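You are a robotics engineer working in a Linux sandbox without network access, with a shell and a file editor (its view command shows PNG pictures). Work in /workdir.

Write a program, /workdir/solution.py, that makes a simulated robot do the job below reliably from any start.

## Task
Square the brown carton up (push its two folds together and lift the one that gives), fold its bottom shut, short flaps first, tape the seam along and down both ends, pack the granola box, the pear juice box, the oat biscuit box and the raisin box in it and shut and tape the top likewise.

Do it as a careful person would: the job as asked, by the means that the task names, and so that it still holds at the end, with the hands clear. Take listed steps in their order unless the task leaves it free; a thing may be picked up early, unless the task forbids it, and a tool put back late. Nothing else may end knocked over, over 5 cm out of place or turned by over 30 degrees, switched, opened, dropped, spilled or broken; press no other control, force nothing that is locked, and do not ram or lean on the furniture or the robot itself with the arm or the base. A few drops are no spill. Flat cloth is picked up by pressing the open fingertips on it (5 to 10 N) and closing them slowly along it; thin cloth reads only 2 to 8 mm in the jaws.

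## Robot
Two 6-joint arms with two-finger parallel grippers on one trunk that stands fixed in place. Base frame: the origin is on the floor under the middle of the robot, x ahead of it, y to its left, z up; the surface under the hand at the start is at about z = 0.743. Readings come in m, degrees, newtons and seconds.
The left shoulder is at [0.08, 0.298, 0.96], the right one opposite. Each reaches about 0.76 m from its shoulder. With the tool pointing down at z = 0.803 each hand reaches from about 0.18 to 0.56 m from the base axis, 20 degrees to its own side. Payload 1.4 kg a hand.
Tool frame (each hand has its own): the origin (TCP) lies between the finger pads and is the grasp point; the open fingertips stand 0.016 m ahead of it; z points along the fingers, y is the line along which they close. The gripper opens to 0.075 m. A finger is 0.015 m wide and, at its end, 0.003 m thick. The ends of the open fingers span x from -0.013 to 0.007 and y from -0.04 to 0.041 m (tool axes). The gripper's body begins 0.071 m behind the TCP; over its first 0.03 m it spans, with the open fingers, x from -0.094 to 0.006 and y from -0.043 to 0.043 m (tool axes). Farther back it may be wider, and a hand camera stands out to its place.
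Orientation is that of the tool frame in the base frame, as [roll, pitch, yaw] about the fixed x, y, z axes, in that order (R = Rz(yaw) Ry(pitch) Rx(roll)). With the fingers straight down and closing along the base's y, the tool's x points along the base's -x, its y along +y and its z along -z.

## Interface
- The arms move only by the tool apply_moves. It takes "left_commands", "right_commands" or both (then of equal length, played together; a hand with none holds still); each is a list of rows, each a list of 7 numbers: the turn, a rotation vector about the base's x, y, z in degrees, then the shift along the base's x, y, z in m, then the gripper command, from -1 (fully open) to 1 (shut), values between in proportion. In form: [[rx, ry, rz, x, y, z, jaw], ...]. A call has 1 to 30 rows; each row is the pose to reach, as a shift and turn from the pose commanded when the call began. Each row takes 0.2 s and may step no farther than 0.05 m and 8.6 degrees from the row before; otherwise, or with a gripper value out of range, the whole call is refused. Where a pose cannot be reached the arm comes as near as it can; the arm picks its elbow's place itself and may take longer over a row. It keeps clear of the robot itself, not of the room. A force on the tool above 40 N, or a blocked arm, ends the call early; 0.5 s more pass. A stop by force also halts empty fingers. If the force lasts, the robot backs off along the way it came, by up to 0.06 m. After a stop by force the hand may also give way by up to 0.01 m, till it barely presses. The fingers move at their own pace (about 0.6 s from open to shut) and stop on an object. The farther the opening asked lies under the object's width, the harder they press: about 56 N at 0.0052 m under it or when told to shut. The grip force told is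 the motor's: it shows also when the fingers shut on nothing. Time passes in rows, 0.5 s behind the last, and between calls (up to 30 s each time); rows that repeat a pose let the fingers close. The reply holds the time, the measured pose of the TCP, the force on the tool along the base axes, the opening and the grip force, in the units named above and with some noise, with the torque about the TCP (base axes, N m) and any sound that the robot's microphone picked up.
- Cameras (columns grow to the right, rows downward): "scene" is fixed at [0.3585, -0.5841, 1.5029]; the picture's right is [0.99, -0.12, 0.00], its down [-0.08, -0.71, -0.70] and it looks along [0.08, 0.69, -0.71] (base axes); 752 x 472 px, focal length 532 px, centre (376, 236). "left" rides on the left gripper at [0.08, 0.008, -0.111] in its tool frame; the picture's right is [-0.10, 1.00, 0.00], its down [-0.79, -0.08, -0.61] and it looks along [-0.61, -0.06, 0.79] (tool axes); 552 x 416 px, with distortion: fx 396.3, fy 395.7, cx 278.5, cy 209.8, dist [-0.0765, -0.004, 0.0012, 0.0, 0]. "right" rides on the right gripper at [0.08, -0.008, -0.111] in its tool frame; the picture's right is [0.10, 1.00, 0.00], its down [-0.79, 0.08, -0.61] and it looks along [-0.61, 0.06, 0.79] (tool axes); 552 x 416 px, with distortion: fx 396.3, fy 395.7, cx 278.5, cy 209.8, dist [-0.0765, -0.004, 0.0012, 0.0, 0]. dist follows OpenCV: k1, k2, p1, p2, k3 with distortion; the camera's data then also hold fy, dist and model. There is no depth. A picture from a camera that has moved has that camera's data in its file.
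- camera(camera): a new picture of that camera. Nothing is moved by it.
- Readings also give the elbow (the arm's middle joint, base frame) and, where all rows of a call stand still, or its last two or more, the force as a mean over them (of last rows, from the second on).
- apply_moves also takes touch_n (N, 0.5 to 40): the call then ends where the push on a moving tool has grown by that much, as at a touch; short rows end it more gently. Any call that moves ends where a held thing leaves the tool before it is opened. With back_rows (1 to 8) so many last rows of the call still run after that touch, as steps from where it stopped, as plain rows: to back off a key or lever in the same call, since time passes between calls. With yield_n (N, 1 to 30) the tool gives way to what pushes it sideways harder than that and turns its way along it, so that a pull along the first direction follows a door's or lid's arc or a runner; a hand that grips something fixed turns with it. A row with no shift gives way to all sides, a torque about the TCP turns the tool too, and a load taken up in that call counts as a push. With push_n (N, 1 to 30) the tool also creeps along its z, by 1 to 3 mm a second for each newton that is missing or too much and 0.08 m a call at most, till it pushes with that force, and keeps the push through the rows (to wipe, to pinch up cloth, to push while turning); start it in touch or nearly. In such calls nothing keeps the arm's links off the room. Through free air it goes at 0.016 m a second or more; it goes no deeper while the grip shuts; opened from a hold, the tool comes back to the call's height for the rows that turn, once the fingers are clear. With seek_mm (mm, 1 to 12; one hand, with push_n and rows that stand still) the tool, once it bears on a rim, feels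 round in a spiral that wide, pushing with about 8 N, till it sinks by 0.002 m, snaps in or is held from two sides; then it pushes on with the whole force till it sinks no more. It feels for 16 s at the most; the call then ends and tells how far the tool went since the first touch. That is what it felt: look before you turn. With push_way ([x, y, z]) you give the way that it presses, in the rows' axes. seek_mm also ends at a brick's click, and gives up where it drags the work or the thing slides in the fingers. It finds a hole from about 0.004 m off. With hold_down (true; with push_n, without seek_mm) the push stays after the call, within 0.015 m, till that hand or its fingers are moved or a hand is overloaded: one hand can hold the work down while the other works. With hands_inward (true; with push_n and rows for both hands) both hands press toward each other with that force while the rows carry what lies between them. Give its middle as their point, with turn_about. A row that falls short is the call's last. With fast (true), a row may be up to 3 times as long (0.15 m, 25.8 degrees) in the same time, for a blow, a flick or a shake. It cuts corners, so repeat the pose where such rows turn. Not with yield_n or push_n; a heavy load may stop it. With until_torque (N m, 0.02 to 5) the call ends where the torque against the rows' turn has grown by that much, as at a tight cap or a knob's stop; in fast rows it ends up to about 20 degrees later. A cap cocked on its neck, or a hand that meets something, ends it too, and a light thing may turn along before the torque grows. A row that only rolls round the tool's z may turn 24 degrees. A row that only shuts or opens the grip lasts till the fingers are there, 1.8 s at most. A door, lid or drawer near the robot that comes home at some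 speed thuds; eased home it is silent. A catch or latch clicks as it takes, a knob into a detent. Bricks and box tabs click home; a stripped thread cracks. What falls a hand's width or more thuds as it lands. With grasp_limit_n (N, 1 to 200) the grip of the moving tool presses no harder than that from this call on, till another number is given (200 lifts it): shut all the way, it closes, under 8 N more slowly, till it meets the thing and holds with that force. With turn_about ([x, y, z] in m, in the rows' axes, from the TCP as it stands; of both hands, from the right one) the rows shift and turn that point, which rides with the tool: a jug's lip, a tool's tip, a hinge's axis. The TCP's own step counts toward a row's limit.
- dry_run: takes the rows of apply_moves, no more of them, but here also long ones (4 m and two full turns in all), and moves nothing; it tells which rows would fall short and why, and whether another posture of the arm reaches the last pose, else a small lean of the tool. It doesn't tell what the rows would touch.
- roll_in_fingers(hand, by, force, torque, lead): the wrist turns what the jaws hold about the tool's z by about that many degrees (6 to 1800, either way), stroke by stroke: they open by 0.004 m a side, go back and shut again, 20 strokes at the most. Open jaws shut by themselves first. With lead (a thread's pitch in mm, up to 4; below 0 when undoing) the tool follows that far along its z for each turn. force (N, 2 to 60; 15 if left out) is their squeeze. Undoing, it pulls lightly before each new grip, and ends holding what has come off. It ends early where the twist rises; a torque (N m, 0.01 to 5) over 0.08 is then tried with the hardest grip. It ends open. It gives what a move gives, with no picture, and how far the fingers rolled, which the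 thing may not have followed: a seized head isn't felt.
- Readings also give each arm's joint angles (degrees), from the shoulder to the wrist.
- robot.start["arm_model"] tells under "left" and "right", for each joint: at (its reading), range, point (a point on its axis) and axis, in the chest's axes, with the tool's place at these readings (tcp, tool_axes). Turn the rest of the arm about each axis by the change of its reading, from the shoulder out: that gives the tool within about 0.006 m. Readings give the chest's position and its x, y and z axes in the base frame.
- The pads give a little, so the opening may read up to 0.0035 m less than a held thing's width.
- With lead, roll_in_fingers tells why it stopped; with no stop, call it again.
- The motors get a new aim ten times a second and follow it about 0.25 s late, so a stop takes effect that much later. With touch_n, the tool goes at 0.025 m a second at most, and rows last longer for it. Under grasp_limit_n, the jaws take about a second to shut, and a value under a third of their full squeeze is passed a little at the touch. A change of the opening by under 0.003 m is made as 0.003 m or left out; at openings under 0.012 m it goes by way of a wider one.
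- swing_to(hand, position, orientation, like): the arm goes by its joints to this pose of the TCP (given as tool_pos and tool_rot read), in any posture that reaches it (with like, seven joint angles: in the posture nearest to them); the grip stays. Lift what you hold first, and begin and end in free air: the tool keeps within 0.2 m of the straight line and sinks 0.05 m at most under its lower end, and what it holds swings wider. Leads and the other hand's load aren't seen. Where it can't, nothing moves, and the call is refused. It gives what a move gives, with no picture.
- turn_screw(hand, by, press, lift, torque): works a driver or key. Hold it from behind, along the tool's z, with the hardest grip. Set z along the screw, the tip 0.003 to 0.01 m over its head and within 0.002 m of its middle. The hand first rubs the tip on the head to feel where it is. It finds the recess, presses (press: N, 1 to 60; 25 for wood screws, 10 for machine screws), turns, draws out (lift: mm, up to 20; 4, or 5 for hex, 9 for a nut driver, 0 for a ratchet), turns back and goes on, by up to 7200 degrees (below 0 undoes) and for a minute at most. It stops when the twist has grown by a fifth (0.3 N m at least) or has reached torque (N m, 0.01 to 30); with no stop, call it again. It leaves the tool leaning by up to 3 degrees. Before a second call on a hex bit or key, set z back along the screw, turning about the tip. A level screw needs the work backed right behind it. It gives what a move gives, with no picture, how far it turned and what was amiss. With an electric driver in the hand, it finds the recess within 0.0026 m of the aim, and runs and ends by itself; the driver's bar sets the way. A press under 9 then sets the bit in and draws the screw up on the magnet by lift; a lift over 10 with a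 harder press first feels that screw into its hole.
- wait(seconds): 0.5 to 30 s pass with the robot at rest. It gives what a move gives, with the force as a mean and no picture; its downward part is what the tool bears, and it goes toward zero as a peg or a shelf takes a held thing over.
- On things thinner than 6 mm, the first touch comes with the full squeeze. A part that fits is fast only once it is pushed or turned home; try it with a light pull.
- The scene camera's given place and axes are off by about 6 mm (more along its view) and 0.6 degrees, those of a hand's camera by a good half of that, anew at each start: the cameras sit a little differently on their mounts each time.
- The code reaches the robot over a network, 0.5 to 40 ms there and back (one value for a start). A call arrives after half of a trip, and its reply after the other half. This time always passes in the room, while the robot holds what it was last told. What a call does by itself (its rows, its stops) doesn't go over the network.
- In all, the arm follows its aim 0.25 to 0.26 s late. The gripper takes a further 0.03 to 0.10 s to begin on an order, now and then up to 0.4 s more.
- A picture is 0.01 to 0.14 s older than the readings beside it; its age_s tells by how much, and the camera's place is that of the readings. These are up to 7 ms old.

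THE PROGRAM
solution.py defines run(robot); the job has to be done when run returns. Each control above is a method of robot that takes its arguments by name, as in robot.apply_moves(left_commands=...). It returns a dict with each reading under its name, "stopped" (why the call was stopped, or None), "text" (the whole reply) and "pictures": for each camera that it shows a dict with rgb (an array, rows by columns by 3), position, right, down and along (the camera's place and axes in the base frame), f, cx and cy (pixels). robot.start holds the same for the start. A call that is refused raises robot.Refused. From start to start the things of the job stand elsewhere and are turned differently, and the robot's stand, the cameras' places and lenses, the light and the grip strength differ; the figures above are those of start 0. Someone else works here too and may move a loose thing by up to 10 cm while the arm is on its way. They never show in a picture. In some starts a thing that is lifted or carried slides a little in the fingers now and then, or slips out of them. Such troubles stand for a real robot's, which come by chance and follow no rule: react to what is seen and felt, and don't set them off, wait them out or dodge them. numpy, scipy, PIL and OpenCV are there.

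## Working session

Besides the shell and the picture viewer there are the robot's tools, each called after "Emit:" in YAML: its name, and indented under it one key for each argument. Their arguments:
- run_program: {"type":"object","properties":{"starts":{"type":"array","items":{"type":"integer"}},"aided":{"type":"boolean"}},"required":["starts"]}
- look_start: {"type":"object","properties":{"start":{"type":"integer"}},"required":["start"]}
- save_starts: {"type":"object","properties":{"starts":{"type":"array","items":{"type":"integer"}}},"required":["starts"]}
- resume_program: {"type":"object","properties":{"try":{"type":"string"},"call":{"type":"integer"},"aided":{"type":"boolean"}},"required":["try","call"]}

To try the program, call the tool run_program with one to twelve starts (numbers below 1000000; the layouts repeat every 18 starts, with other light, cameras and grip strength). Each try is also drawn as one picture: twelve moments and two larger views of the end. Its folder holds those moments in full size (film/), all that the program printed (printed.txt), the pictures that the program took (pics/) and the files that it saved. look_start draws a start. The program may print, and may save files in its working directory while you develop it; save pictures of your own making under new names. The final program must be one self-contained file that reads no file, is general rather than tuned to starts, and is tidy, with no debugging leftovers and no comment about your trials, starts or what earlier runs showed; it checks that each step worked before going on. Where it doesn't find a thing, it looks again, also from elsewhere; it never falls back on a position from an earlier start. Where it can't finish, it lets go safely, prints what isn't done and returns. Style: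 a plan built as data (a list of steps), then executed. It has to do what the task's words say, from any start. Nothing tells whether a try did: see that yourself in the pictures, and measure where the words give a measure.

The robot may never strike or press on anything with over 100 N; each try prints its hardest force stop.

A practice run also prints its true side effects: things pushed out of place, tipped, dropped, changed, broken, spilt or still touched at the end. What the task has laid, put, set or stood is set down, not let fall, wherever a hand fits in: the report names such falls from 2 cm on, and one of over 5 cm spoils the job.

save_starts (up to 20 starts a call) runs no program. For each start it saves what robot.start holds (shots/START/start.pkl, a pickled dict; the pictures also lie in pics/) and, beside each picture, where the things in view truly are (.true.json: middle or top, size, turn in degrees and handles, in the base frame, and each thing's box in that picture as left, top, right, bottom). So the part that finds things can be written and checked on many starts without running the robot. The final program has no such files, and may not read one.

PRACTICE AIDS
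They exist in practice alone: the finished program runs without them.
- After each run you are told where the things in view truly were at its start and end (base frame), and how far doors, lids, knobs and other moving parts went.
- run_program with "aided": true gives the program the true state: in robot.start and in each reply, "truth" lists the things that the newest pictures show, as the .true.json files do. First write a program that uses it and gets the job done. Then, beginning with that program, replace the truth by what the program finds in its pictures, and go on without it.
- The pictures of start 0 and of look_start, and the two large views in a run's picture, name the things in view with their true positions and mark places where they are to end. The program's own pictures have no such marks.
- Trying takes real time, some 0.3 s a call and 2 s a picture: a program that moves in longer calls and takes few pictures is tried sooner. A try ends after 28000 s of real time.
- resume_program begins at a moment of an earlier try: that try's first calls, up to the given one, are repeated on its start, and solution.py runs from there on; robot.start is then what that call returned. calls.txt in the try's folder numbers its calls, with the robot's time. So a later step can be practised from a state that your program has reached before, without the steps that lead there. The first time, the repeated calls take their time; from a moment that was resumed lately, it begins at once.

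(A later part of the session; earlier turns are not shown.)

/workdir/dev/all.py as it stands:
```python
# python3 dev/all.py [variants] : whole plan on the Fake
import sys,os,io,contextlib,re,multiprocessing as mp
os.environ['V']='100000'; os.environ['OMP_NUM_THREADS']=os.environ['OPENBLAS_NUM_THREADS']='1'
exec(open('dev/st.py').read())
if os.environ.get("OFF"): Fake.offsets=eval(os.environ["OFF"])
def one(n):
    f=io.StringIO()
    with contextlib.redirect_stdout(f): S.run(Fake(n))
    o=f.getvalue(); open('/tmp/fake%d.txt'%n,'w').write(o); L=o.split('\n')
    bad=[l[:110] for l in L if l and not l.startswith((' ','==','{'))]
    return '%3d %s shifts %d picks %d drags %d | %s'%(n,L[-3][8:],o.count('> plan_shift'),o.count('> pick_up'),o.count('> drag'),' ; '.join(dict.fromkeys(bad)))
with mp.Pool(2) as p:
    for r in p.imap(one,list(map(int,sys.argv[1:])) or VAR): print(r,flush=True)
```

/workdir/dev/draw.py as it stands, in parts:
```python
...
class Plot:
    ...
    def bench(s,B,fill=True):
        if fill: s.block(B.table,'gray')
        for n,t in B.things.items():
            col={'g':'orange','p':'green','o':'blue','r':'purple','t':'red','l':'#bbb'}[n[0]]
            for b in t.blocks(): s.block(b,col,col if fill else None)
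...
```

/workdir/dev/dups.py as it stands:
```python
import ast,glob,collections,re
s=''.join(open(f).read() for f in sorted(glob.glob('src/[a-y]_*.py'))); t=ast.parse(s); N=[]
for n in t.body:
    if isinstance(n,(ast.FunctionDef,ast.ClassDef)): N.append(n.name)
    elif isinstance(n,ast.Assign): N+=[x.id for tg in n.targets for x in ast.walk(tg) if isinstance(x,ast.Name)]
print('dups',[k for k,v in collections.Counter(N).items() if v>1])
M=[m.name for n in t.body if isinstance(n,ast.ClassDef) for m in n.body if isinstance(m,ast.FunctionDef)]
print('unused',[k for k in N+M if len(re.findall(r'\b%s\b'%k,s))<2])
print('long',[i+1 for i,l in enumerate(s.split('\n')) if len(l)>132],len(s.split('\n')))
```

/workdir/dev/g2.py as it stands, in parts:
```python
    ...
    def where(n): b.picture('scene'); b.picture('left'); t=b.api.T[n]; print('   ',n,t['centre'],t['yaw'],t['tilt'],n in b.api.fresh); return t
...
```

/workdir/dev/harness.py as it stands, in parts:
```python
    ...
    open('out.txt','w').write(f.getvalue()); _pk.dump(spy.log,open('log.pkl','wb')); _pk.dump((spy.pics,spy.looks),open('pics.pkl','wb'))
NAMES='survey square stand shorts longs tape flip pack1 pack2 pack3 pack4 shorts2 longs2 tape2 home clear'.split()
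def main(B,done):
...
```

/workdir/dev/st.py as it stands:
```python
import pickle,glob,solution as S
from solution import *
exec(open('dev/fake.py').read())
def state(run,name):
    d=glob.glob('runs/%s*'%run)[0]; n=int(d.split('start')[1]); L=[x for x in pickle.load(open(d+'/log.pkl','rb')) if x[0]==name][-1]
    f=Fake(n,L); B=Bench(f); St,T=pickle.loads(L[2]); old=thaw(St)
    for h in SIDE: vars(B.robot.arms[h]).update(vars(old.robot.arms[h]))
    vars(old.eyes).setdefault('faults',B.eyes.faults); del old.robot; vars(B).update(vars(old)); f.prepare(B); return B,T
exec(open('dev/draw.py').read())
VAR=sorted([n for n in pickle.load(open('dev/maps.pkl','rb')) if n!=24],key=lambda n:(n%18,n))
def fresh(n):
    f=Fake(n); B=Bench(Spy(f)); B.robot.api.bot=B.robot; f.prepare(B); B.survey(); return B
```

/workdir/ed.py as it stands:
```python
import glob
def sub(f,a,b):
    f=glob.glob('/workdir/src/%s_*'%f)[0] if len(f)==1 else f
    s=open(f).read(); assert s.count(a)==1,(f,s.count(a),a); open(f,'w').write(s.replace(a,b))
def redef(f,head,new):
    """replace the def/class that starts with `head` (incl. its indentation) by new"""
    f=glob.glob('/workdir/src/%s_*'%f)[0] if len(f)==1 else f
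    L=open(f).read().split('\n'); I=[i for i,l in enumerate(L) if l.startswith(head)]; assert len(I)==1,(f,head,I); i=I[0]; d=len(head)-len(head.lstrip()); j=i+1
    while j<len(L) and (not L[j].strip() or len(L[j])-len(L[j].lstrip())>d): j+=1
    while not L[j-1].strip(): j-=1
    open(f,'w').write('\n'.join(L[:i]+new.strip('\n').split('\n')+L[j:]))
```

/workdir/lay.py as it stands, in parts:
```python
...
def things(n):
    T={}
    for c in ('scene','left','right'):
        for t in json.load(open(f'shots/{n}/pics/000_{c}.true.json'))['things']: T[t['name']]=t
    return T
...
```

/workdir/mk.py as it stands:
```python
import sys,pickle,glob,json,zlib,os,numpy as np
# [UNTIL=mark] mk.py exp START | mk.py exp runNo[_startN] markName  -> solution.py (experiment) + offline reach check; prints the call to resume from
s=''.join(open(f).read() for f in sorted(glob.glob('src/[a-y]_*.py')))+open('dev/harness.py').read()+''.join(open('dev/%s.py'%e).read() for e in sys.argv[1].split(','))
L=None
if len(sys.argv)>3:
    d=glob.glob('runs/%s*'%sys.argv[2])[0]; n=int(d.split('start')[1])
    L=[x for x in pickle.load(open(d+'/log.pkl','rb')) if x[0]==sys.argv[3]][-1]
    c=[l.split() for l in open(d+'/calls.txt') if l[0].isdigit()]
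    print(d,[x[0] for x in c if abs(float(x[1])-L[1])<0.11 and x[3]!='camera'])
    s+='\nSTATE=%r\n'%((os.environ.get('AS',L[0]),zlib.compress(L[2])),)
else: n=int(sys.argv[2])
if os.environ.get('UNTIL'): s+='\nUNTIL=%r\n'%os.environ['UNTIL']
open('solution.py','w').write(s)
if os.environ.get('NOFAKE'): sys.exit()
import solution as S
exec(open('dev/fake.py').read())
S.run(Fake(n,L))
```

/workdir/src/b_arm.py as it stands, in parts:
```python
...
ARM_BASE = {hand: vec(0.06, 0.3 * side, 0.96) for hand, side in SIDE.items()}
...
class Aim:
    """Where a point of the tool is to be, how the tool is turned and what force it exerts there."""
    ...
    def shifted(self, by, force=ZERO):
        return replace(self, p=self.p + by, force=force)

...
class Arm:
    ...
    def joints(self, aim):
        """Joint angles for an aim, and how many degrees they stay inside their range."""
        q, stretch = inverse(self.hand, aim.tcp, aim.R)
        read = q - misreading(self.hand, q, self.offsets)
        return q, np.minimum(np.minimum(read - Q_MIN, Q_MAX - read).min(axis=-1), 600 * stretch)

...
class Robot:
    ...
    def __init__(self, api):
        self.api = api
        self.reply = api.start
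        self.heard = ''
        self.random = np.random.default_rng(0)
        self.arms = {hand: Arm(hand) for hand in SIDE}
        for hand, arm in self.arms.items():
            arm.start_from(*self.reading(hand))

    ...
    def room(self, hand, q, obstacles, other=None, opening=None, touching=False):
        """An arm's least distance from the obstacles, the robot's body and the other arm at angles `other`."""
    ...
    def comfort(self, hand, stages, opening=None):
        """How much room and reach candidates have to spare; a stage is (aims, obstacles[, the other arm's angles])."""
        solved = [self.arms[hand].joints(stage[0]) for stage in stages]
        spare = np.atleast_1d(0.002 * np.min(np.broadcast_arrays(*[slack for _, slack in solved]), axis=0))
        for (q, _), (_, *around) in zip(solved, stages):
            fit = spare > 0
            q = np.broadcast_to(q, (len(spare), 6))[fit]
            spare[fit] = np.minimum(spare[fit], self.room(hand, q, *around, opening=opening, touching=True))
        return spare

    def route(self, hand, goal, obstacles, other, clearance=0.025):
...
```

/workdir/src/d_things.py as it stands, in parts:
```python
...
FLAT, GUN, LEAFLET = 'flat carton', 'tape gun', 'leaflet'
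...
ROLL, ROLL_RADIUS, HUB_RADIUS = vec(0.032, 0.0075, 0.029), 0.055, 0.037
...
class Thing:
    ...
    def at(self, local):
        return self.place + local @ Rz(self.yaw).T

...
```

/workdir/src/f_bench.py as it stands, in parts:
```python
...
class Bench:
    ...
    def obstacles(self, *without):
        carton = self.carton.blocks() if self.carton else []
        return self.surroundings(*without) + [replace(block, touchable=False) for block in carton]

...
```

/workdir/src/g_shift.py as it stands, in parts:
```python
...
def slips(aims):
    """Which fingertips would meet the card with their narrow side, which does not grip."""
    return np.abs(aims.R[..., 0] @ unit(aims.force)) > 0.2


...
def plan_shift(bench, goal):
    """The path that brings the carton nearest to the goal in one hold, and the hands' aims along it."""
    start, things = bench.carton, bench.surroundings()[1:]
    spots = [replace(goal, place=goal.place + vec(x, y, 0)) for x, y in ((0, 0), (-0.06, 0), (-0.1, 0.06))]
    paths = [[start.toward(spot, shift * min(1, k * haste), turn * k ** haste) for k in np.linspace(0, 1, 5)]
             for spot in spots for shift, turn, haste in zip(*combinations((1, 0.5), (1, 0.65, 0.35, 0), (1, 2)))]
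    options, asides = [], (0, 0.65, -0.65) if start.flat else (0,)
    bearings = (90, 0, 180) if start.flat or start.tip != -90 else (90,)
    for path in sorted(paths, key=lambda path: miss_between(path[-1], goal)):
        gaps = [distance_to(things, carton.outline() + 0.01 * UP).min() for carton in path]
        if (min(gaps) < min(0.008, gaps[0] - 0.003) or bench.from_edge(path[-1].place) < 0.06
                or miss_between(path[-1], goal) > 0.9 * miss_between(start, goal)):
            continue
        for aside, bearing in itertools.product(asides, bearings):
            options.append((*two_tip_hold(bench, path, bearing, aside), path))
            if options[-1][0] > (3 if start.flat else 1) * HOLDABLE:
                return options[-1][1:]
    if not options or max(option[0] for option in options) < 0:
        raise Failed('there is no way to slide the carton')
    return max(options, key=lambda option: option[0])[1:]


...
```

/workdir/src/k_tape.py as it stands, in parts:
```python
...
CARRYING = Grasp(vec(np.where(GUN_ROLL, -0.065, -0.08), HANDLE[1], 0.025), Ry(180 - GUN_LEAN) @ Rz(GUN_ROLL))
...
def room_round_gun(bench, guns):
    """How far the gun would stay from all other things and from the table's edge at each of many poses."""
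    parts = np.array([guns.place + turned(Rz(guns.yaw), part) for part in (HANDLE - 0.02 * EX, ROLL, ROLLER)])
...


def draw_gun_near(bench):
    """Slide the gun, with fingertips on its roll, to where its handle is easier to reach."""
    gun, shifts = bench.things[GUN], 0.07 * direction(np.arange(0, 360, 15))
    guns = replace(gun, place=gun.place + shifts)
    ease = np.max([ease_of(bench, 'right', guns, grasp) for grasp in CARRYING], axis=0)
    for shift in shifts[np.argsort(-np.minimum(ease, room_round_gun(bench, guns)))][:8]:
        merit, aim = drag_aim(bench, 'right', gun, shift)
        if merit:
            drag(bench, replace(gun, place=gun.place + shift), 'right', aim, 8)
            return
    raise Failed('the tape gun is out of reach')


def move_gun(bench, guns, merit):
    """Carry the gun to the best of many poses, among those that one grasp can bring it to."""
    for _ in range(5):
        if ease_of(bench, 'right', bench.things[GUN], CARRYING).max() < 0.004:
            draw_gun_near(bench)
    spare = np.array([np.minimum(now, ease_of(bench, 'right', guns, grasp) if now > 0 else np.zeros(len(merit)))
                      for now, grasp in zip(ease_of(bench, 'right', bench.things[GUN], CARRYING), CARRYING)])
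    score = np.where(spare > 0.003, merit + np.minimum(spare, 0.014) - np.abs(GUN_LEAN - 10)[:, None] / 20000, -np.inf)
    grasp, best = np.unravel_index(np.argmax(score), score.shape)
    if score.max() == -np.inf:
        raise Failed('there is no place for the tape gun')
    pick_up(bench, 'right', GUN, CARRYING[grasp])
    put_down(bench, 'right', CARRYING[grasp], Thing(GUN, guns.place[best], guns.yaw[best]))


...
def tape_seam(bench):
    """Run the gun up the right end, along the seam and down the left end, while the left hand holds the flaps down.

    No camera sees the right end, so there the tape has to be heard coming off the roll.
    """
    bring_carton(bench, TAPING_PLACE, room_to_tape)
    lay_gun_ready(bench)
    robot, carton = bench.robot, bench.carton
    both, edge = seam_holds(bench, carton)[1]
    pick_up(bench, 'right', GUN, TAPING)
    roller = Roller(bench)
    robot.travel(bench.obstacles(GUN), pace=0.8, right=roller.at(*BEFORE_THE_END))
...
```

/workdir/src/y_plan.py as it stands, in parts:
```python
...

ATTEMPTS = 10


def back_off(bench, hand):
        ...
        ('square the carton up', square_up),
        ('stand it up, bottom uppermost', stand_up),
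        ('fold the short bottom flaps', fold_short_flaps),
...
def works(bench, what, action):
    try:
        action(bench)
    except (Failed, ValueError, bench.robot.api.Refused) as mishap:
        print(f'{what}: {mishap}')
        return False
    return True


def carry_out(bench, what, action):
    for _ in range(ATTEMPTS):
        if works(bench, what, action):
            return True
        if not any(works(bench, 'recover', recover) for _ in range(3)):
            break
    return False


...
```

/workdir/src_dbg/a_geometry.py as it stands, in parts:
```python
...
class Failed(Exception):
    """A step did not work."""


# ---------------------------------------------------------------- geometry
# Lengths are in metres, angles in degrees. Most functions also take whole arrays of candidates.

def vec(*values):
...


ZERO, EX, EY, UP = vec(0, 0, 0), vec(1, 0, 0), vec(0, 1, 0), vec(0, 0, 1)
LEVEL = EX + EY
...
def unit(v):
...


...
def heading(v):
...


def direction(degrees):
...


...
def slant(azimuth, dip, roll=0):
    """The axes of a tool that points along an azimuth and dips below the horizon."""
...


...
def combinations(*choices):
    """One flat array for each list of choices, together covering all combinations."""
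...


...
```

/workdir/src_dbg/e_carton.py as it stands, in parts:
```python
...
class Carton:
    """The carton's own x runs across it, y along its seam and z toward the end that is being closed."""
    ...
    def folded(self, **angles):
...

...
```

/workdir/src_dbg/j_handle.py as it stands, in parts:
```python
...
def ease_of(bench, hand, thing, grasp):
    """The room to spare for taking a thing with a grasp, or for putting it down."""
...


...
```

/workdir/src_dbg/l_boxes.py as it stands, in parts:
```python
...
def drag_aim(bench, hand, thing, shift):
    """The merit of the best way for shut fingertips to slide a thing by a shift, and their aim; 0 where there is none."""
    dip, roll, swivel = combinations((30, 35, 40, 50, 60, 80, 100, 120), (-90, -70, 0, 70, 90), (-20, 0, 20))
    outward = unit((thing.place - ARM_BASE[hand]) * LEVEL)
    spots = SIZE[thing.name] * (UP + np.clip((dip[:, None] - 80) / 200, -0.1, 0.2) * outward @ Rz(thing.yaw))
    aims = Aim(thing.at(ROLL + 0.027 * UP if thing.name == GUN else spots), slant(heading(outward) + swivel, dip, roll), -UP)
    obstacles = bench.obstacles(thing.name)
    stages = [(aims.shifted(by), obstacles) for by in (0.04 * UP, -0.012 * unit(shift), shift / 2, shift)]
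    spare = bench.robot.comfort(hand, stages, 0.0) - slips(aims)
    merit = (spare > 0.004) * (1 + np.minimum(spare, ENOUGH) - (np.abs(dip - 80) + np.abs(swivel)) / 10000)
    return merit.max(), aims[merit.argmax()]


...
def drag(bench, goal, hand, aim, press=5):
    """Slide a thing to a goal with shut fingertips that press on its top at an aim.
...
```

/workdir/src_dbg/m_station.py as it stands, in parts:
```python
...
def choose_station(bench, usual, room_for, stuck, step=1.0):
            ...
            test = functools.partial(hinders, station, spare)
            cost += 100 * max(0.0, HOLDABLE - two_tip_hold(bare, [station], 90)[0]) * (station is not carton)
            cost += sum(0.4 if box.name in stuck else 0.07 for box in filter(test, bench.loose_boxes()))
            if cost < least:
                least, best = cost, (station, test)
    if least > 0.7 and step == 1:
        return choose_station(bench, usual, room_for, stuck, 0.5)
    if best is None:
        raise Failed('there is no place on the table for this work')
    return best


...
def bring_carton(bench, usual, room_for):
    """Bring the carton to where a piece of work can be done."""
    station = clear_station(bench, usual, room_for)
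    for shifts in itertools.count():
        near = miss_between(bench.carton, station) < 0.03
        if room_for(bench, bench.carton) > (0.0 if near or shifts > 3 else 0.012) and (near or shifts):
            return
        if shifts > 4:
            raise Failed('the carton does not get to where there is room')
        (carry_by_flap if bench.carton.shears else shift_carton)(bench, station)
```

```bash
cd /workdir && cat src/i_fold.py src/n_pack.py
```

```text
# ---------------------------------------------------------------- folding the flaps

BENT, CREASED = 14, 40            # least angles at which a flap rests once it has been bent, and folded right down


def against_flap(carton, name, tool, angle, radius=0.074, force=0.0, gap=0.0):
    """A tool's aim on a flap that stands at an angle; the tool's own p shifts it along the crease."""
    spot, normal = carton.on_flap(name, angle, radius)
    return tool.shifted(spot + (0.002 + gap) * normal, -force * normal)


def fold_against(bench, hand, name, tool, brace):
    """Fold a flap, pushing harder where it sticks, while the other hand takes up the push at the aim `brace`."""
    robot, carton, other = bench.robot, bench.carton, OTHER[hand]
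    crease, outward = carton.on_flap(name, 0, 0)
    angle, radius, force, slid = carton.flaps[name], 0.069, 4.5, ZERO
    for _ in range(15):
        aim = against_flap(carton, name, tool, angle + 10 + angle / 12, radius, force)
        robot.move(step=0.008, **{hand: aim.shifted(slid, aim.force), other: replace(brace, force=brace.force - aim.force * LEVEL)})
        slid = ((robot.place(other) - brace.p) @ outward) * outward
        tip = robot.place(hand) - crease - slid
        gained = angle_of(tip[2], -tip @ outward) - angle
        angle, force = angle + gained, np.clip(force + (8 - gained) / 4, 4, 11)
        wanted = np.interp(angle, (32, 52), (0.071, 0.06))
        radius = np.clip(radius + 0.7 * (wanted - math.hypot(tip[2], tip @ outward)), 0.046, 0.08)
        if angle > 56:
            bench.carton = carton.moved(slid).folded(**{name: 50.0})
            return bench.carton
    raise Failed(f'the {name} flap does not fold')


def flap_pinch(bench, name, path, left_as):
    """The room to spare, the hand, and its aims for pinching a flap: before, along a path of the carton, and after."""
    lean, along, roll = combinations(range(-70, 71, 10), (-0.6, -0.36, -0.12, 0.12, 0.36, 0.6), (0, 180))
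    options, tests = [], []
    for carton, radius in ((path[0], 0.115), *((carton, 0.073) for carton in path), (left_as, 0.115)):
        spot, normal = carton.on_flap(name, carton.flaps[name], radius)
        _, out, half, _ = carton.wall(name)
        aims = Aim(spot - CARD / 2 * normal + along[:, None] * (carton.R @ half),
                   carton.R @ Rz(heading(out) - 90) @ Rx(carton.flaps[name]) @ Ry(180 - lean) @ Rz(roll), point=ZERO)
        tests.append((aims, bench.surroundings() + carton.blocks()))
    for hand in SIDE:
        spare = bench.robot.comfort(hand, tests, 0.03)
        merit = np.minimum(spare, 0.015) - np.abs(along) / 200 - np.abs(lean) / 30000
        options.append((merit.max(), spare[merit.argmax()], hand, [aims[merit.argmax()] for aims, _ in tests]))
    return max(options, key=lambda option: option[0])[1:]


def crease_pinch(bench, carton, name):
    carton = replace(carton.shut() if name in LONG_FLAPS else carton, skew=0.0)
    return flap_pinch(bench, name, [carton.folded(**{name: angle}) for angle in np.linspace(0, 50, 5)], carton.folded(**{name: 25}))


def carry_by_flap(bench, goal):
    """Move the standing carton by a long flap, as it shears between two fingertips while both its ends are open."""
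    robot, start = bench.robot, bench.carton
    for share, name in itertools.product((1, 0.5, 0.25), LONG_FLAPS):
        end = start.toward(goal, share, share)
        raised = [start.toward(end, k, k).moved(0.008 * UP) for k in (0, 0.5, 1)]
        spare, hand, (before, pinch, *way, after) = flap_pinch(bench, name, [start, *raised, end], end)
        if spare > HOLDABLE:
            pinch_flap(bench, hand, before, pinch)
            bench.carton = end
            robot.move(step=0.012, turn=4, rest=2, **{hand: way})
            robot.grip(**{hand: 0.04})
            robot.move(**{hand: after})
            bench.look()
            return
    raise Failed('there is no way to carry the carton')


def astride(carton, hand, roll):
    """An open hand astride the near long flap: its inner finger meets a short flap, the outer one, as it rolls, the long."""
    side = SIDE[hand]
    return Aim((roll / 4200 - 0.053) * carton.R[:, 0], carton.R @ slant(-68 * side, 21 + roll / 14, -roll * side),
               point=vec(-0.003, side * (FULL_OPENING / 2 + 0.002), 0.014))


def against_short_flaps(carton, roll, *where, **how):
    return {hand: against_flap(carton, hand, astride(carton, hand, roll), *where, **how) for hand in SIDE}


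def room_for_short_flaps(bench, carton):
    marks = [(15, 0, 0.074, 0, 0.04), (15, 0, 0.01, 0, 0.012), (15, 80), (15, 108, 0.05), (85, 114, 0.05), (85, 95, 0.05)]
    stages = [against_short_flaps(carton, *mark) for mark in marks]
    stages[-1] = each(stages[-1], lambda aim: aim.shifted(-0.1 * aim.R[:, 2]))
    return min(bench.robot.comfort(hand, [(stage[hand], bench.surroundings()) for stage in stages], FULL_OPENING)[0]
               for hand in SIDE) - 0.015


def break_crease(bench, name, usual):
    """Bend a flap for the first time. It is pinched, as the push that this takes would slip off or shear the carton."""
    robot = bench.robot
    bring_carton(bench, usual, lambda scene, carton: crease_pinch(scene, carton, name)[0] + 0.005)
    _, hand, (before, *arc, after) = crease_pinch(bench, bench.carton, name)
    pinch_flap(bench, hand, before, arc[0])
    robot.move(step=0.01, turn=5, rest=10, **{hand: arc[1:]})
    bench.carton = bench.carton.folded(**{name: 25.0})
    robot.move(rest=0, **{hand: arc[3:1:-1]})
    robot.grip(**{hand: 0.04})
    robot.move(**{hand: after})
    bench.look((0.015, 5, 4, 8), flaps=[name])
    if bench.carton.flaps[name] < BENT:
        raise Failed(f'the {name} flap does not bend')


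def fold_short_flaps(bench):
    """Fold both short flaps in; then roll the hands, so that the near long flap comes over and keeps them down."""
    robot = bench.robot
    for name in SIDE:
        if bench.carton.flaps[name] < BENT:
            break_crease(bench, name, FOLDING_PLACE)
    bring_carton(bench, FOLDING_PLACE, room_for_short_flaps)
    robot.travel(bench.obstacles(), FULL_OPENING, **against_short_flaps(bench.carton, 15, 0, gap=0.04))
    both = functools.partial(against_short_flaps, bench.carton)
    robot.settle(*SIDE)
    robot.move(rest=0, **both(15, 0, 0.07, gap=0.012))
    robot.follow([both(15, angle, 0.068 - angle / 5000, min(6, angle / 7 - 2.5)) for angle in range(18, 109, 18)], step=0.01)
    robot.follow([both(roll, angle, 0.049, 7) for roll, angle in ((40, 108), (70, 110), (85, 114))], step=0.01, turn=5)
    robot.grip(left=0.04, right=0.04)
    robot.wait(2.5)
    robot.grip(left=FULL_OPENING, right=FULL_OPENING)
    robot.follow([both(85, 95, 0.05), each(both(85, 95, 0.05), lambda aim: aim.shifted(-0.1 * aim.R[:, 2]))], step=0.012)
    bench.carton = bench.carton.folded(left=86.0, right=86.0, near=28.0)
    bench.look((0.015, 5, 2, 10), flaps=WALLS)
    if min(bench.carton.flaps[hand] for hand in SIDE) < 70:
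        raise Failed('the short flaps do not stay down')


def long_flap_tools(bench, carton):
    """The room to spare and each hand's posture: shut left fingertips on the far side, open right ones on the near.

    The upper right finger pushes the near flap down, and the lower one ends up in front of the near wall.
    """
    swivel, dip, roll = combinations(range(-75, 76, 15), range(15, 66, 10), range(-90, 91, 30))
    aside, steep = combinations(range(-20, 21, 10), (52, 58, 64))
    choices = {'left': (Aim(ZERO, slant(carton.yaw + 180 + swivel, dip, roll)), np.abs(swivel) + np.abs(dip - 35)),
               'right': (Aim(ZERO, slant(carton.yaw + aside, steep, 90), point=TIP + 0.039 * EY), np.abs(aside) + np.abs(steep - 58))}
    tools, least, other = {}, 1.0, None
    for hand, name in (('right', 'near'), ('left', 'far')):
        candidates, awkward = choices[hand]
        tests = [(against_flap(carton, name, candidates, angle, radius),
                  bench.surroundings() + carton.folded(near=angle, far=angle).blocks(), other)
                 for angle, radius in ((0, 0.0 if hand == 'left' else 0.074), (0, 0.074), (50, 0.074), (90, 0.06))]
        spare = bench.robot.comfort(hand, tests, FULL_OPENING * (hand == 'right'))
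        best = np.argmax(np.minimum(spare, 1.5 * ENOUGH) - awkward / 30000)
        tools[hand], least, other = candidates[best], min(least, spare[best]), bench.robot.arms[hand].joints(tests[-1][0][best])[0]
    return least, tools


def room_to_close(bench, carton):
    spare = room_to_tape(bench, carton)
    return spare if spare < 0 else min(spare, long_flap_tools(bench, carton)[0])


def press_long_flaps(bench, names):
    """Fold the near long flap right down and, if it is named too, the far one while the near one is held."""
    robot, flaps = bench.robot, bench.carton.flaps
    tools = long_flap_tools(bench, bench.carton)[1]

    def near(*where, **how):
        return against_flap(bench.carton, 'near', tools['right'], *where, **how)

    def far(*where, **how):
        return against_flap(bench.carton, 'far', tools['left'], *where, **how)

    robot.grip(left=0.0, right=FULL_OPENING)
    robot.travel(bench.obstacles(), left=far(0, 0, gap=0.03), right=near(flaps['near'], gap=0.03))
    robot.move(step=0.012, left=far(0, 0, gap=0.01), right=near(flaps['near'], gap=0.012))
    robot.settle(*SIDE)
    fold_against(bench, 'right', 'near', tools['right'], far(0, 0))
    robot.move(step=0.008, rest=0, right=near(90, 0.049, 10), left=far(0, 0, gap=0.006))
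    robot.move(step=0.015, rest=0, right=near(90, 0.064, 10), left=far(0, 0.02, gap=0.015))
    pressing = {'right': functools.partial(near, radius=0.058)}
    if 'far' in names:
        robot.move(step=0.015, left=far(flaps['far'], gap=0.012))
        robot.settle('left')
        fold_against(bench, 'left', 'far', tools['left'], robot.aim('right'))
        robot.move(step=0.008, left=far(90, 0.066, 9), right=near(90, 0.06, 9))
        pressing['left'] = functools.partial(far, radius=0.068)
    robot.wait(2.5)
    robot.relax(*SIDE)
    robot.follow([each(pressing, lambda aim_at: aim_at(angle)) for angle in range(90, 10, -15)])
    bench.carton = bench.carton.folded(left=88.0, right=88.0)
    bench.look((0.015, 5, 2, 8), flaps=names)
    if min(bench.carton.flaps[name] for name in names) < CREASED:
        raise Failed('a long flap springs back')


def fold_long_flaps(bench):
    """The near long flap goes first, as it keeps the short ones out of the way of the far one."""
    bring_carton(bench, TAPING_PLACE, room_to_close)
    if bench.carton.flaps['far'] < BENT:
        press_long_flaps(bench, ['near'])
        break_crease(bench, 'far', TAPING_PLACE)
    press_long_flaps(bench, LONG_FLAPS)


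# ---------------------------------------------------------------- turning the carton over and packing it

def pivot_hold(bench, carton):
    """The room to spare and the hands' aims for tipping the carton on by 90 degrees.

    It hangs between two shut fingertips, off its middle so that its weight helps. Only nearly level fingers hold it.
    """
    shares = np.linspace(0, 1, 9)
    path = [replace(carton, place=carton.place + 0.02 * sin(180 * k) * UP, tip=carton.tip + 90 * k) for k in shares]
    x, z = (0.066, 0.0) if carton.tip < -90 else (0.01, 0.042)
    cone, dip, roll = combinations(range(-20, 36, 5), (0, 8), range(-90, 31, 30))
    stages, least = [{} for _ in path], min(map(bench.free_round, (path[0], path[-1])))
    for hand, side in SIDE.items():
        aims = [Aim(c.at(x, side * (LENGTH + CARD) / 2, z),
                    slant(c.yaw - side * (90 - cone), dip, -side * (roll + min(60, 120 * k))), -side * c.R[:, 1])
                for c, k in zip(path, shares)]
        tests = aims[::2] + [aim.shifted(-0.03 * aim.force) for aim in (aims[0], aims[-1])]
        spare = bench.robot.comfort(hand, [(aim, bench.surroundings()) for aim in tests], 0.0) - sum(map(slips, aims))
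        best = np.argmax(np.minimum(spare, ENOUGH) - (np.abs(cone) + dip) / 30000)
        least = min(least, spare[best])
        for stage, aim in zip(stages, aims):
            stage[hand] = aim[best]
    return least, stages


def turn_over(bench):
    """Turn the carton from its open end onto its taped bottom."""
    robot = bench.robot
    if not bench.carton.based:
        bench.carton = bench.last_seen = Carton(bench.carton.place, bench.carton.yaw, tip=-180.0, skew=0.0, based=True)
    while bench.carton.tip < 0:
        bring_carton(bench, (0.44, -0.04, 0), lambda *case: pivot_hold(*case)[0])
        start, stages = bench.carton, pivot_hold(bench, bench.carton)[1]
        robot.travel(bench.obstacles(), 0.0, **each(stages[0], lambda aim: aim.shifted(-0.03 * aim.force)))
        robot.settle(*SIDE)
        held = [each(stage, lambda aim: replace(aim, force=9 * aim.force)) for stage in stages]
        robot.follow([stages[0], held[0]], step=0.005, rest=2)
        robot.follow(held[1:-1], step=0.015, turn=6, rest=0)
        bench.carton = replace(start, tip=start.tip + 90)
        robot.follow(held[-1:], step=0.005, rest=2)
        robot.follow([stages[-1], each(stages[-1], lambda aim: aim.shifted(-0.03 * aim.force))], step=0.012)
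        bench.look()
        if bench.carton.tip == start.tip:
            raise Failed('the carton has not turned')


SLOTS = [(1, -1), (-1, -1), (1, 1), (-1, 1)]          # the corners of the carton's floor, in the order of filling
SWINGS = (0, -12, -24)                                # how the hand may lean across the carton as it comes in


def in_slot(name, slot):
    """A box in a corner of the carton, in the carton's axes."""
    row, end = slot
    return Thing(name, vec(0.005 + 0.037 * row, end * (SIZE[name][0] / 2 + 0.011), 1.5 * CARD - HEIGHT / 2), 90 * end)


def on_table(carton, packed):
    return Thing(packed.name, carton.at(*packed.place), carton.yaw + packed.yaw)


def way_in(carton, box, grasp, swing):
    """Aims that lower a box down the middle of the carton and then bring it into its corner, tilted a little."""
    x, y, _ = box.place
    tilt, aims = 1 if x < 0 else -18, []
    for across, back, rise, lean in ((0, 0.012, HEIGHT + FLAP + 0.02, swing), (0, 0.01, 0.13, swing / 2 - 4),
                                     (0, 0.006, 0.06, -9), (x, 0.003, 0.05, tilt), (x, 0, 0.026 * abs(sin(tilt)), tilt)):
        R = carton.R @ Ry(lean) @ Rz(box.yaw)
        place = carton.at(across, y - np.sign(y) * back, box.place[2] + rise)
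        aims.append(Aim(place + turned(R, grasp.p), R @ grasp.R, point=ZERO))
    return aims


def ease_of_packing(bench, carton, box):
    """The room to spare on the way in, for each swing and each grasp."""
    inside = carton.blocks(solid=False) + [replace(on_table(carton, other).blocks()[0], touchable=True)
                                           for other in bench.packed.values()]
    return np.array([bench.robot.comfort('left', [(aim, inside) for aim in way_in(carton, box, box_grasps(box.name), swing)], 0.06)
                     for swing in SWINGS])


def room_to_pack(bench, carton):
    bench, spare = bench.imagined(), []
    for slot in SLOTS[len(bench.packed):]:
        box = in_slot(BOXES[0], slot)
        spare.append(ease_of_packing(bench, carton, box).max())
        bench.packed = {**bench.packed, slot: box}
        if spare[-1] < 0:
            break
    return 2 * min(spare)


def note_packed(bench, name):
    bench.packed[name] = in_slot(name, SLOTS[len(bench.packed)])
    del bench.things[name]


def pack_a_box(bench):
    """Pack whichever box is the easiest to take."""
    robot = bench.robot
    if not bench.loose_boxes():
        return
    bring_carton(bench, (0.41, -0.03, -40), room_to_pack)
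    carton, slot = bench.carton, SLOTS[len(bench.packed)]
    inside = {box.name: ease_of_packing(bench, carton, in_slot(box.name, slot)) for box in bench.loose_boxes()}

    def best_grasp(*boxes):
        ways = [way for box in boxes for way in both_ways(box)]
        spare = np.array([np.minimum(ease_of_grasps(bench, way), inside[way.name]) for way in ways])
        awkward = (np.abs(SWINGS)[:, None] + np.abs(BOX_LEAN - 30) - 400 * BOX_OFFSET) / 30000
        way, swing, grasp = np.unravel_index(np.argmax(spare - awkward), spare.shape)
        return (ways[way], box_grasps(ways[way].name)[grasp], SWINGS[swing]) if spare.max() > 0.003 else None

    if not (best_grasp(*bench.loose_boxes()) or any(move_box(bench, name, best_grasp) for name in inside)):
        shift_carton(bench, carton.moved(-0.15 * bench.table.R[:, 1]))
        move_box(bench, bench.loose_boxes()[0].name, lambda moved: moved.place[1] > 0.14)
        raise Failed('the carton was in the way of a box')
    box, grasp, swing = best_grasp(*bench.loose_boxes())
    bench.things[box.name] = box
    pick_up(bench, 'left', box.name, grasp)
    way = way_in(carton, in_slot(box.name, slot), grasp, swing)
    robot.travel(bench.surroundings(box.name) + carton.blocks(solid=False), pace=0.8, left=way[0])
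    robot.settle('left')
    robot.move(step=0.015, turn=4, left=way[1:-1])
    robot.settle('left')
    lower(robot, 'left', way[-1])
    if norm(robot.place('left') - robot.aim('left').p) > 0.03:
        raise Failed(f'the {box.name} does not get down into the carton')
    let_go(bench, box.name, SIZE[box.name][1] + 0.009)
    note_packed(bench, box.name)
    robot.move(step=0.02, left=way[-2::-1])
    bench.look()
```

```bash
cd /workdir && cat > /tmp/e.py <<'E'
exec(open('ed.py').read())
sub('a','''    """A step did not work."""
''','''    """A step did not work."""


class Cramped(Failed):
    """No way to do a step leaves enough room to spare."""
''')
sub('b','''        self.heard = ''
        self.random''','''        self.heard = ''
        self.daring = 0.0                          # how much of the usual room to spare is done without
        self.random''')
sub('b','''            fit = spare > 0
''','''            fit = spare > -self.daring
''')
sub('b','''opening=opening, touching=True))
        return spare
''','''opening=opening, touching=True))
        return spare + self.daring
''')
sub('g',"Failed('there is no way to slide","Cramped('there is no way to slide")
sub('i',"Failed('there is no way to carry","Cramped('there is no way to carry")
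sub('k',"Failed('the tape gun is out of reach","Cramped('the tape gun is out of reach")
sub('k',"Failed('there is no place for","Cramped('there is no place for")
sub('k',"    No camera sees the right end, so","    The hands' cameras do not see the right end, so")
sub('m',"Failed('there is no place on","Cramped('there is no place on")
sub('m',"Failed('the carton does not get","Cramped('the carton does not get")
sub('l','''    aims = Aim(thing.at(ROLL + 0.027 * UP if thing.name == GUN else spots), slant(heading(outward) + swivel, dip, roll), -UP)
''','''    aims = Aim(thing.at(ROLL + 0.027 * UP) - 0.02 * outward if thing.name == GUN else thing.at(spots),
               slant(heading(outward) + swivel, dip, roll), -UP)
''')
sub('y','''        print(f'{what}: {mishap}')
''','''        print(f'{what}: {mishap}')
        if isinstance(mishap, Cramped):
            bench.robot.daring = min(bench.robot.daring + 0.003, MOST_DARING)
''')
sub('y','''ATTEMPTS = 10
''','''ATTEMPTS = 10
MOST_DARING = 0.012       # about as much as the balls that cover an arm stand off it
''')
sub('y','''def carry_out(bench, what, action):
''','''def carry_out(bench, what, action):
    bench.robot.daring = 0.0
''')
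E
python3 /tmp/e.py; python3 mk.py p 14; python3 dev/all.py 7 11; grep -n -A12 "longs 2" /tmp/fake7.txt | cut -c1-150; tail -8 /tmp/fake7.txt; grep -l "have stopped.*held thing left" runs/*/out.txt runs/*/printed.txt | while read f; do echo $f $(grep "have stopped.*held thing left" $f | cut -c1-75); done
```

```text
kinematics ok, cpu 24
  7 end 1074.8 cpu 47 shifts 7 picks 10 drags 2 | tape the bottom: the tape gun is out of reach
 11 end 1154.9 cpu 167 shifts 10 picks 11 drags 2 | 
23:== mark longs 286.5 cpu 23
24-  > choose_station (0.44 -0.03 56) -> (0.44 -0.03 56) spare 0.015 
25-tape the bottom: the tape gun is out of reach
26-== mark fail1 286.5 cpu 24
27-== mark rec1 293.0 cpu 25
28-  > choose_station (0.44 -0.03 56) -> (0.44 -0.03 56) spare 0.018 
29-tape the bottom: the tape gun is out of reach
30-== mark fail2 293.0 cpu 25
31-== mark rec2 299.5 cpu 26
32-  > choose_station (0.44 -0.03 56) -> (0.44 -0.03 56) spare 0.021 
33-tape the bottom: the tape gun is out of reach
34-== mark fail3 299.5 cpu 26
35-== mark rec3 306.0 cpu 27
  > put_down (0.60 -0.20 70)
== mark tape2 1047.4 cpu 47
  > pick_up tape gun (0.60 -0.20 70) off -0.080 dip 56
  > put_down (0.72 -0.12 35)
== mark home 1069.7 cpu 47
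== mark clear 1074.8 cpu 47
== mark end 1074.8 cpu 47

runs/092_start16/out.txt tape the bottom: the arms have stopped: stopped in row 9 (right hand): the
runs/093_start19/out.txt tape the bottom: the arms have stopped: stopped in row 28 (right hand): the
runs/093_start29/out.txt put the tape gun back: the arms have stopped: stopped in row 6 (right hand)
runs/093_start4/out.txt pack a box: the arms have stopped: stopped in row 5 (left hand): the held t
runs/098_start10/out.txt tape the top: the arms have stopped: stopped in row 11 (right hand): the he
runs/101_start11/out.txt square the carton up: the arms have stopped: stopped in row 5 (left hand):
runs/101_start15/out.txt square the carton up: the arms have stopped: stopped in row 6 (left hand):
runs/101_start23/out.txt tape the bottom: the arms have stopped: stopped in row 7 (right hand): the
runs/109_start106/out.txt pack a box: the arms have stopped: stopped in row 5 (left hand): the held t
runs/109_start44/out.txt tape the bottom: the arms have stopped: stopped in row 17 (right hand): the
runs/118_start206/printed.txt tape the top: the arms have stopped: stopped in row 6 (right hand): the hel
runs/118_start210/printed.txt tape the top: the arms have stopped: stopped in row 12 (right hand): the he
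```

```bash
cd /workdir && sed -n 36,52p /tmp/fake7.txt | cut -c1-150; cat > /tmp/d3.py <<'E'
exec(open('dev/st.py').read())
B=fresh(7); z=B.z
gun=thing=B.things[GUN]; hand='right'; bench=B
B.carton=Carton(vec(.44,-.03,z),56.,0.,0.).folded(left=90.,right=90.,near=55.,far=55.)
shift=.07*direction(180)
dip, roll, swivel = combinations((20,25,30, 35, 40, 50), (-90, -70, 0, 70, 90), (-20, 0, 20))
outward = unit((thing.place - ARM_BASE[hand]) * LEVEL)
aims = Aim(thing.at(ROLL + 0.027 * UP) - 0.02 * outward,slant(heading(outward) + swivel, dip, roll), -UP)
arm=B.robot.arms[hand]
for i in np.where(~slips(aims))[0]:
    o=[]
    for by in (0.04 * UP, -0.012 * unit(shift), shift):
        q,s=arm.joints(aims[i].shifted(by)); o.append((round(2*s),round(1000*B.robot.room(hand,q,B.obstacles(GUN),opening=0,touching=True))))
    if min(min(x) for x in o)>-15: print(dip[i],roll[i],swivel[i],o,q.round())
E
python3 /tmp/d3.py
```

```text
  > choose_station (0.44 -0.03 56) -> (0.44 -0.03 56) spare 0.024 
tape the bottom: the tape gun is out of reach
== mark fail4 306.0 cpu 28
== mark rec4 312.5 cpu 28
  > choose_station (0.44 -0.03 56) -> (0.44 -0.03 56) spare 0.027 
  > drag tape gun (0.73 -0.12 55) -> (0.68 -0.17 55) right z [ 0.52  0.37 -0.77] nx -0.00
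  > pick_up tape gun (0.68 -0.17 55) off -0.080 dip 56
  > put_down (0.62 -0.20 60)
  > pick_up tape gun (0.62 -0.20 60) off -0.060 dip 80
  > put_down (0.62 -0.20 60)
== mark tape 465.9 cpu 31
  > choose_station (0.44 -0.03 56) -> (0.44 0.00 0) spare 0.021 
  > plan_shift (0.44 -0.03 56) -> (0.44 0.00 0)
  > choose_station (0.44 0.00 0) -> (0.44 0.00 0) spare 0.014 
== mark flip 524.1 cpu 35
  > choose_station (0.44 0.00 0) -> (0.50 0.01 -40) spare 0.018 
  > plan_shift (0.44 0.00 0) -> (0.50 0.01 -40)
```

```bash
cd /workdir && sed -i 's/>-15: print/>-45: print/' /tmp/d3.py && python3 /tmp/d3.py
```

```text
35.0 -90.0 20.0 [(34, -7), (34, -16), (37, -44)] [ 19.  54.  95. -23. -13. -99.]
40.0 -90.0 20.0 [(32, 3), (32, -9), (35, -41)] [  19.   53.   91.  -13.  -12. -100.]
50.0 -90.0 0.0 [(2, 3), (-12, -17), (71, -41)] [ 25.  57.  74.   9.   6. -83.]
50.0 -90.0 20.0 [(12, 23), (3, 5), (33, -29)] [  20.   55.   79.    7.  -10. -102.]
20.0 90.0 0.0 [(57, -30), (57, -22), (56, -43)] [ 16.  60. 101. -52.   0.  90.]
20.0 90.0 20.0 [(65, -9), (45, 1), (75, -43)] [  9.  63.  92. -44. -25.  80.]
50.0 90.0 -20.0 [(11, 23), (2, 3), (16, -31)] [ 21.  55.  78.  10.  16. 110.]
```

```bash
cd /workdir && cat > /tmp/e.py <<'E'
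exec(open('ed.py').read())
redef('k','def draw_gun_near(','''def gun_in_reach(bench):
    return ease_of(bench, 'right', bench.things[GUN], CARRYING).max() > 0.004


def draw_gun_near(bench):
    """While the gun's handle is out of reach, slide it nearer with fingertips on its roll, as far as that can be done."""
    for _ in range(5):
        if gun_in_reach(bench):
            return
        gun, shifts = bench.things[GUN], 0.07 * direction(np.arange(0, 360, 15))
        guns = replace(gun, place=gun.place + shifts)
        ease = np.max([ease_of(bench, 'right', guns, grasp) for grasp in CARRYING], axis=0)
        for shift in shifts[np.argsort(-np.minimum(ease, room_round_gun(bench, guns)))][:8]:
            merit, aim = drag_aim(bench, 'right', gun, shift)
            if merit:
                drag(bench, replace(gun, place=gun.place + shift), 'right', aim, 8)
                break
''')
sub('k','''    for _ in range(5):
        if ease_of(bench, 'right', bench.things[GUN], CARRYING).max() < 0.004:
            draw_gun_near(bench)
''','''    draw_gun_near(bench)
    if not gun_in_reach(bench):
        raise Cramped('the tape gun is out of reach')
''')
sub('y','''        ('stand it up, bottom''','''        ('draw the tape gun within reach', draw_gun_near),
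        ('stand the carton up, bottom''')
sub('dev/harness.py',"survey square stand","survey square gun stand")
E
python3 /tmp/e.py; python3 mk.py p 14; python3 dev/dups.py;  python3 dev/all.py 7 25; grep -E "tape|mark" /tmp/fake7.txt | cut -c1-150 | head -30; grep -E "tape gun" /tmp/fake25.txt
```

```text
kinematics ok, cpu 26
dups []
unused []
long [1284, 1423, 1448, 1671, 2200] 2533
  7 end 1032.5 cpu 38 shifts 7 picks 9 drags 2 | 
 25 end 1026.1 cpu 30 shifts 6 picks 11 drags 1 | 
== mark survey 2.5 cpu 0
== mark square 89.0 cpu 4
  > drag tape gun (0.73 -0.12 55) -> (0.66 -0.12 55) right z [ 0.74  0.2  -0.64] nx -0.00
== mark gun 123.0 cpu 4
== mark stand 148.4 cpu 5
== mark shorts 236.1 cpu 7
== mark longs 322.0 cpu 18
  > pick_up tape gun (0.66 -0.12 55) off -0.080 dip 56
  > pick_up tape gun (0.60 -0.17 70) off -0.060 dip 80
== mark tape 442.9 cpu 20
== mark flip 505.4 cpu 24
== mark pack1 565.8 cpu 27
== mark pack2 607.2 cpu 28
== mark pack3 678.3 cpu 30
== mark pack4 733.3 cpu 30
== mark shorts2 815.6 cpu 32
== mark longs2 902.1 cpu 35
  > pick_up tape gun (0.60 -0.17 70) off -0.060 dip 80
== mark tape2 1005.3 cpu 38
  > pick_up tape gun (0.60 -0.17 70) off -0.080 dip 56
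== mark home 1027.4 cpu 38
== mark clear 1032.5 cpu 38
== mark end 1032.5 cpu 38
  > pick_up tape gun (0.43 -0.60 10) off -0.060 dip 80
  > pick_up tape gun (0.43 -0.60 10) off -0.060 dip 80
```

```bash
cd /workdir; python3 mk.py p 14
```

```text
kinematics ok, cpu 25
```

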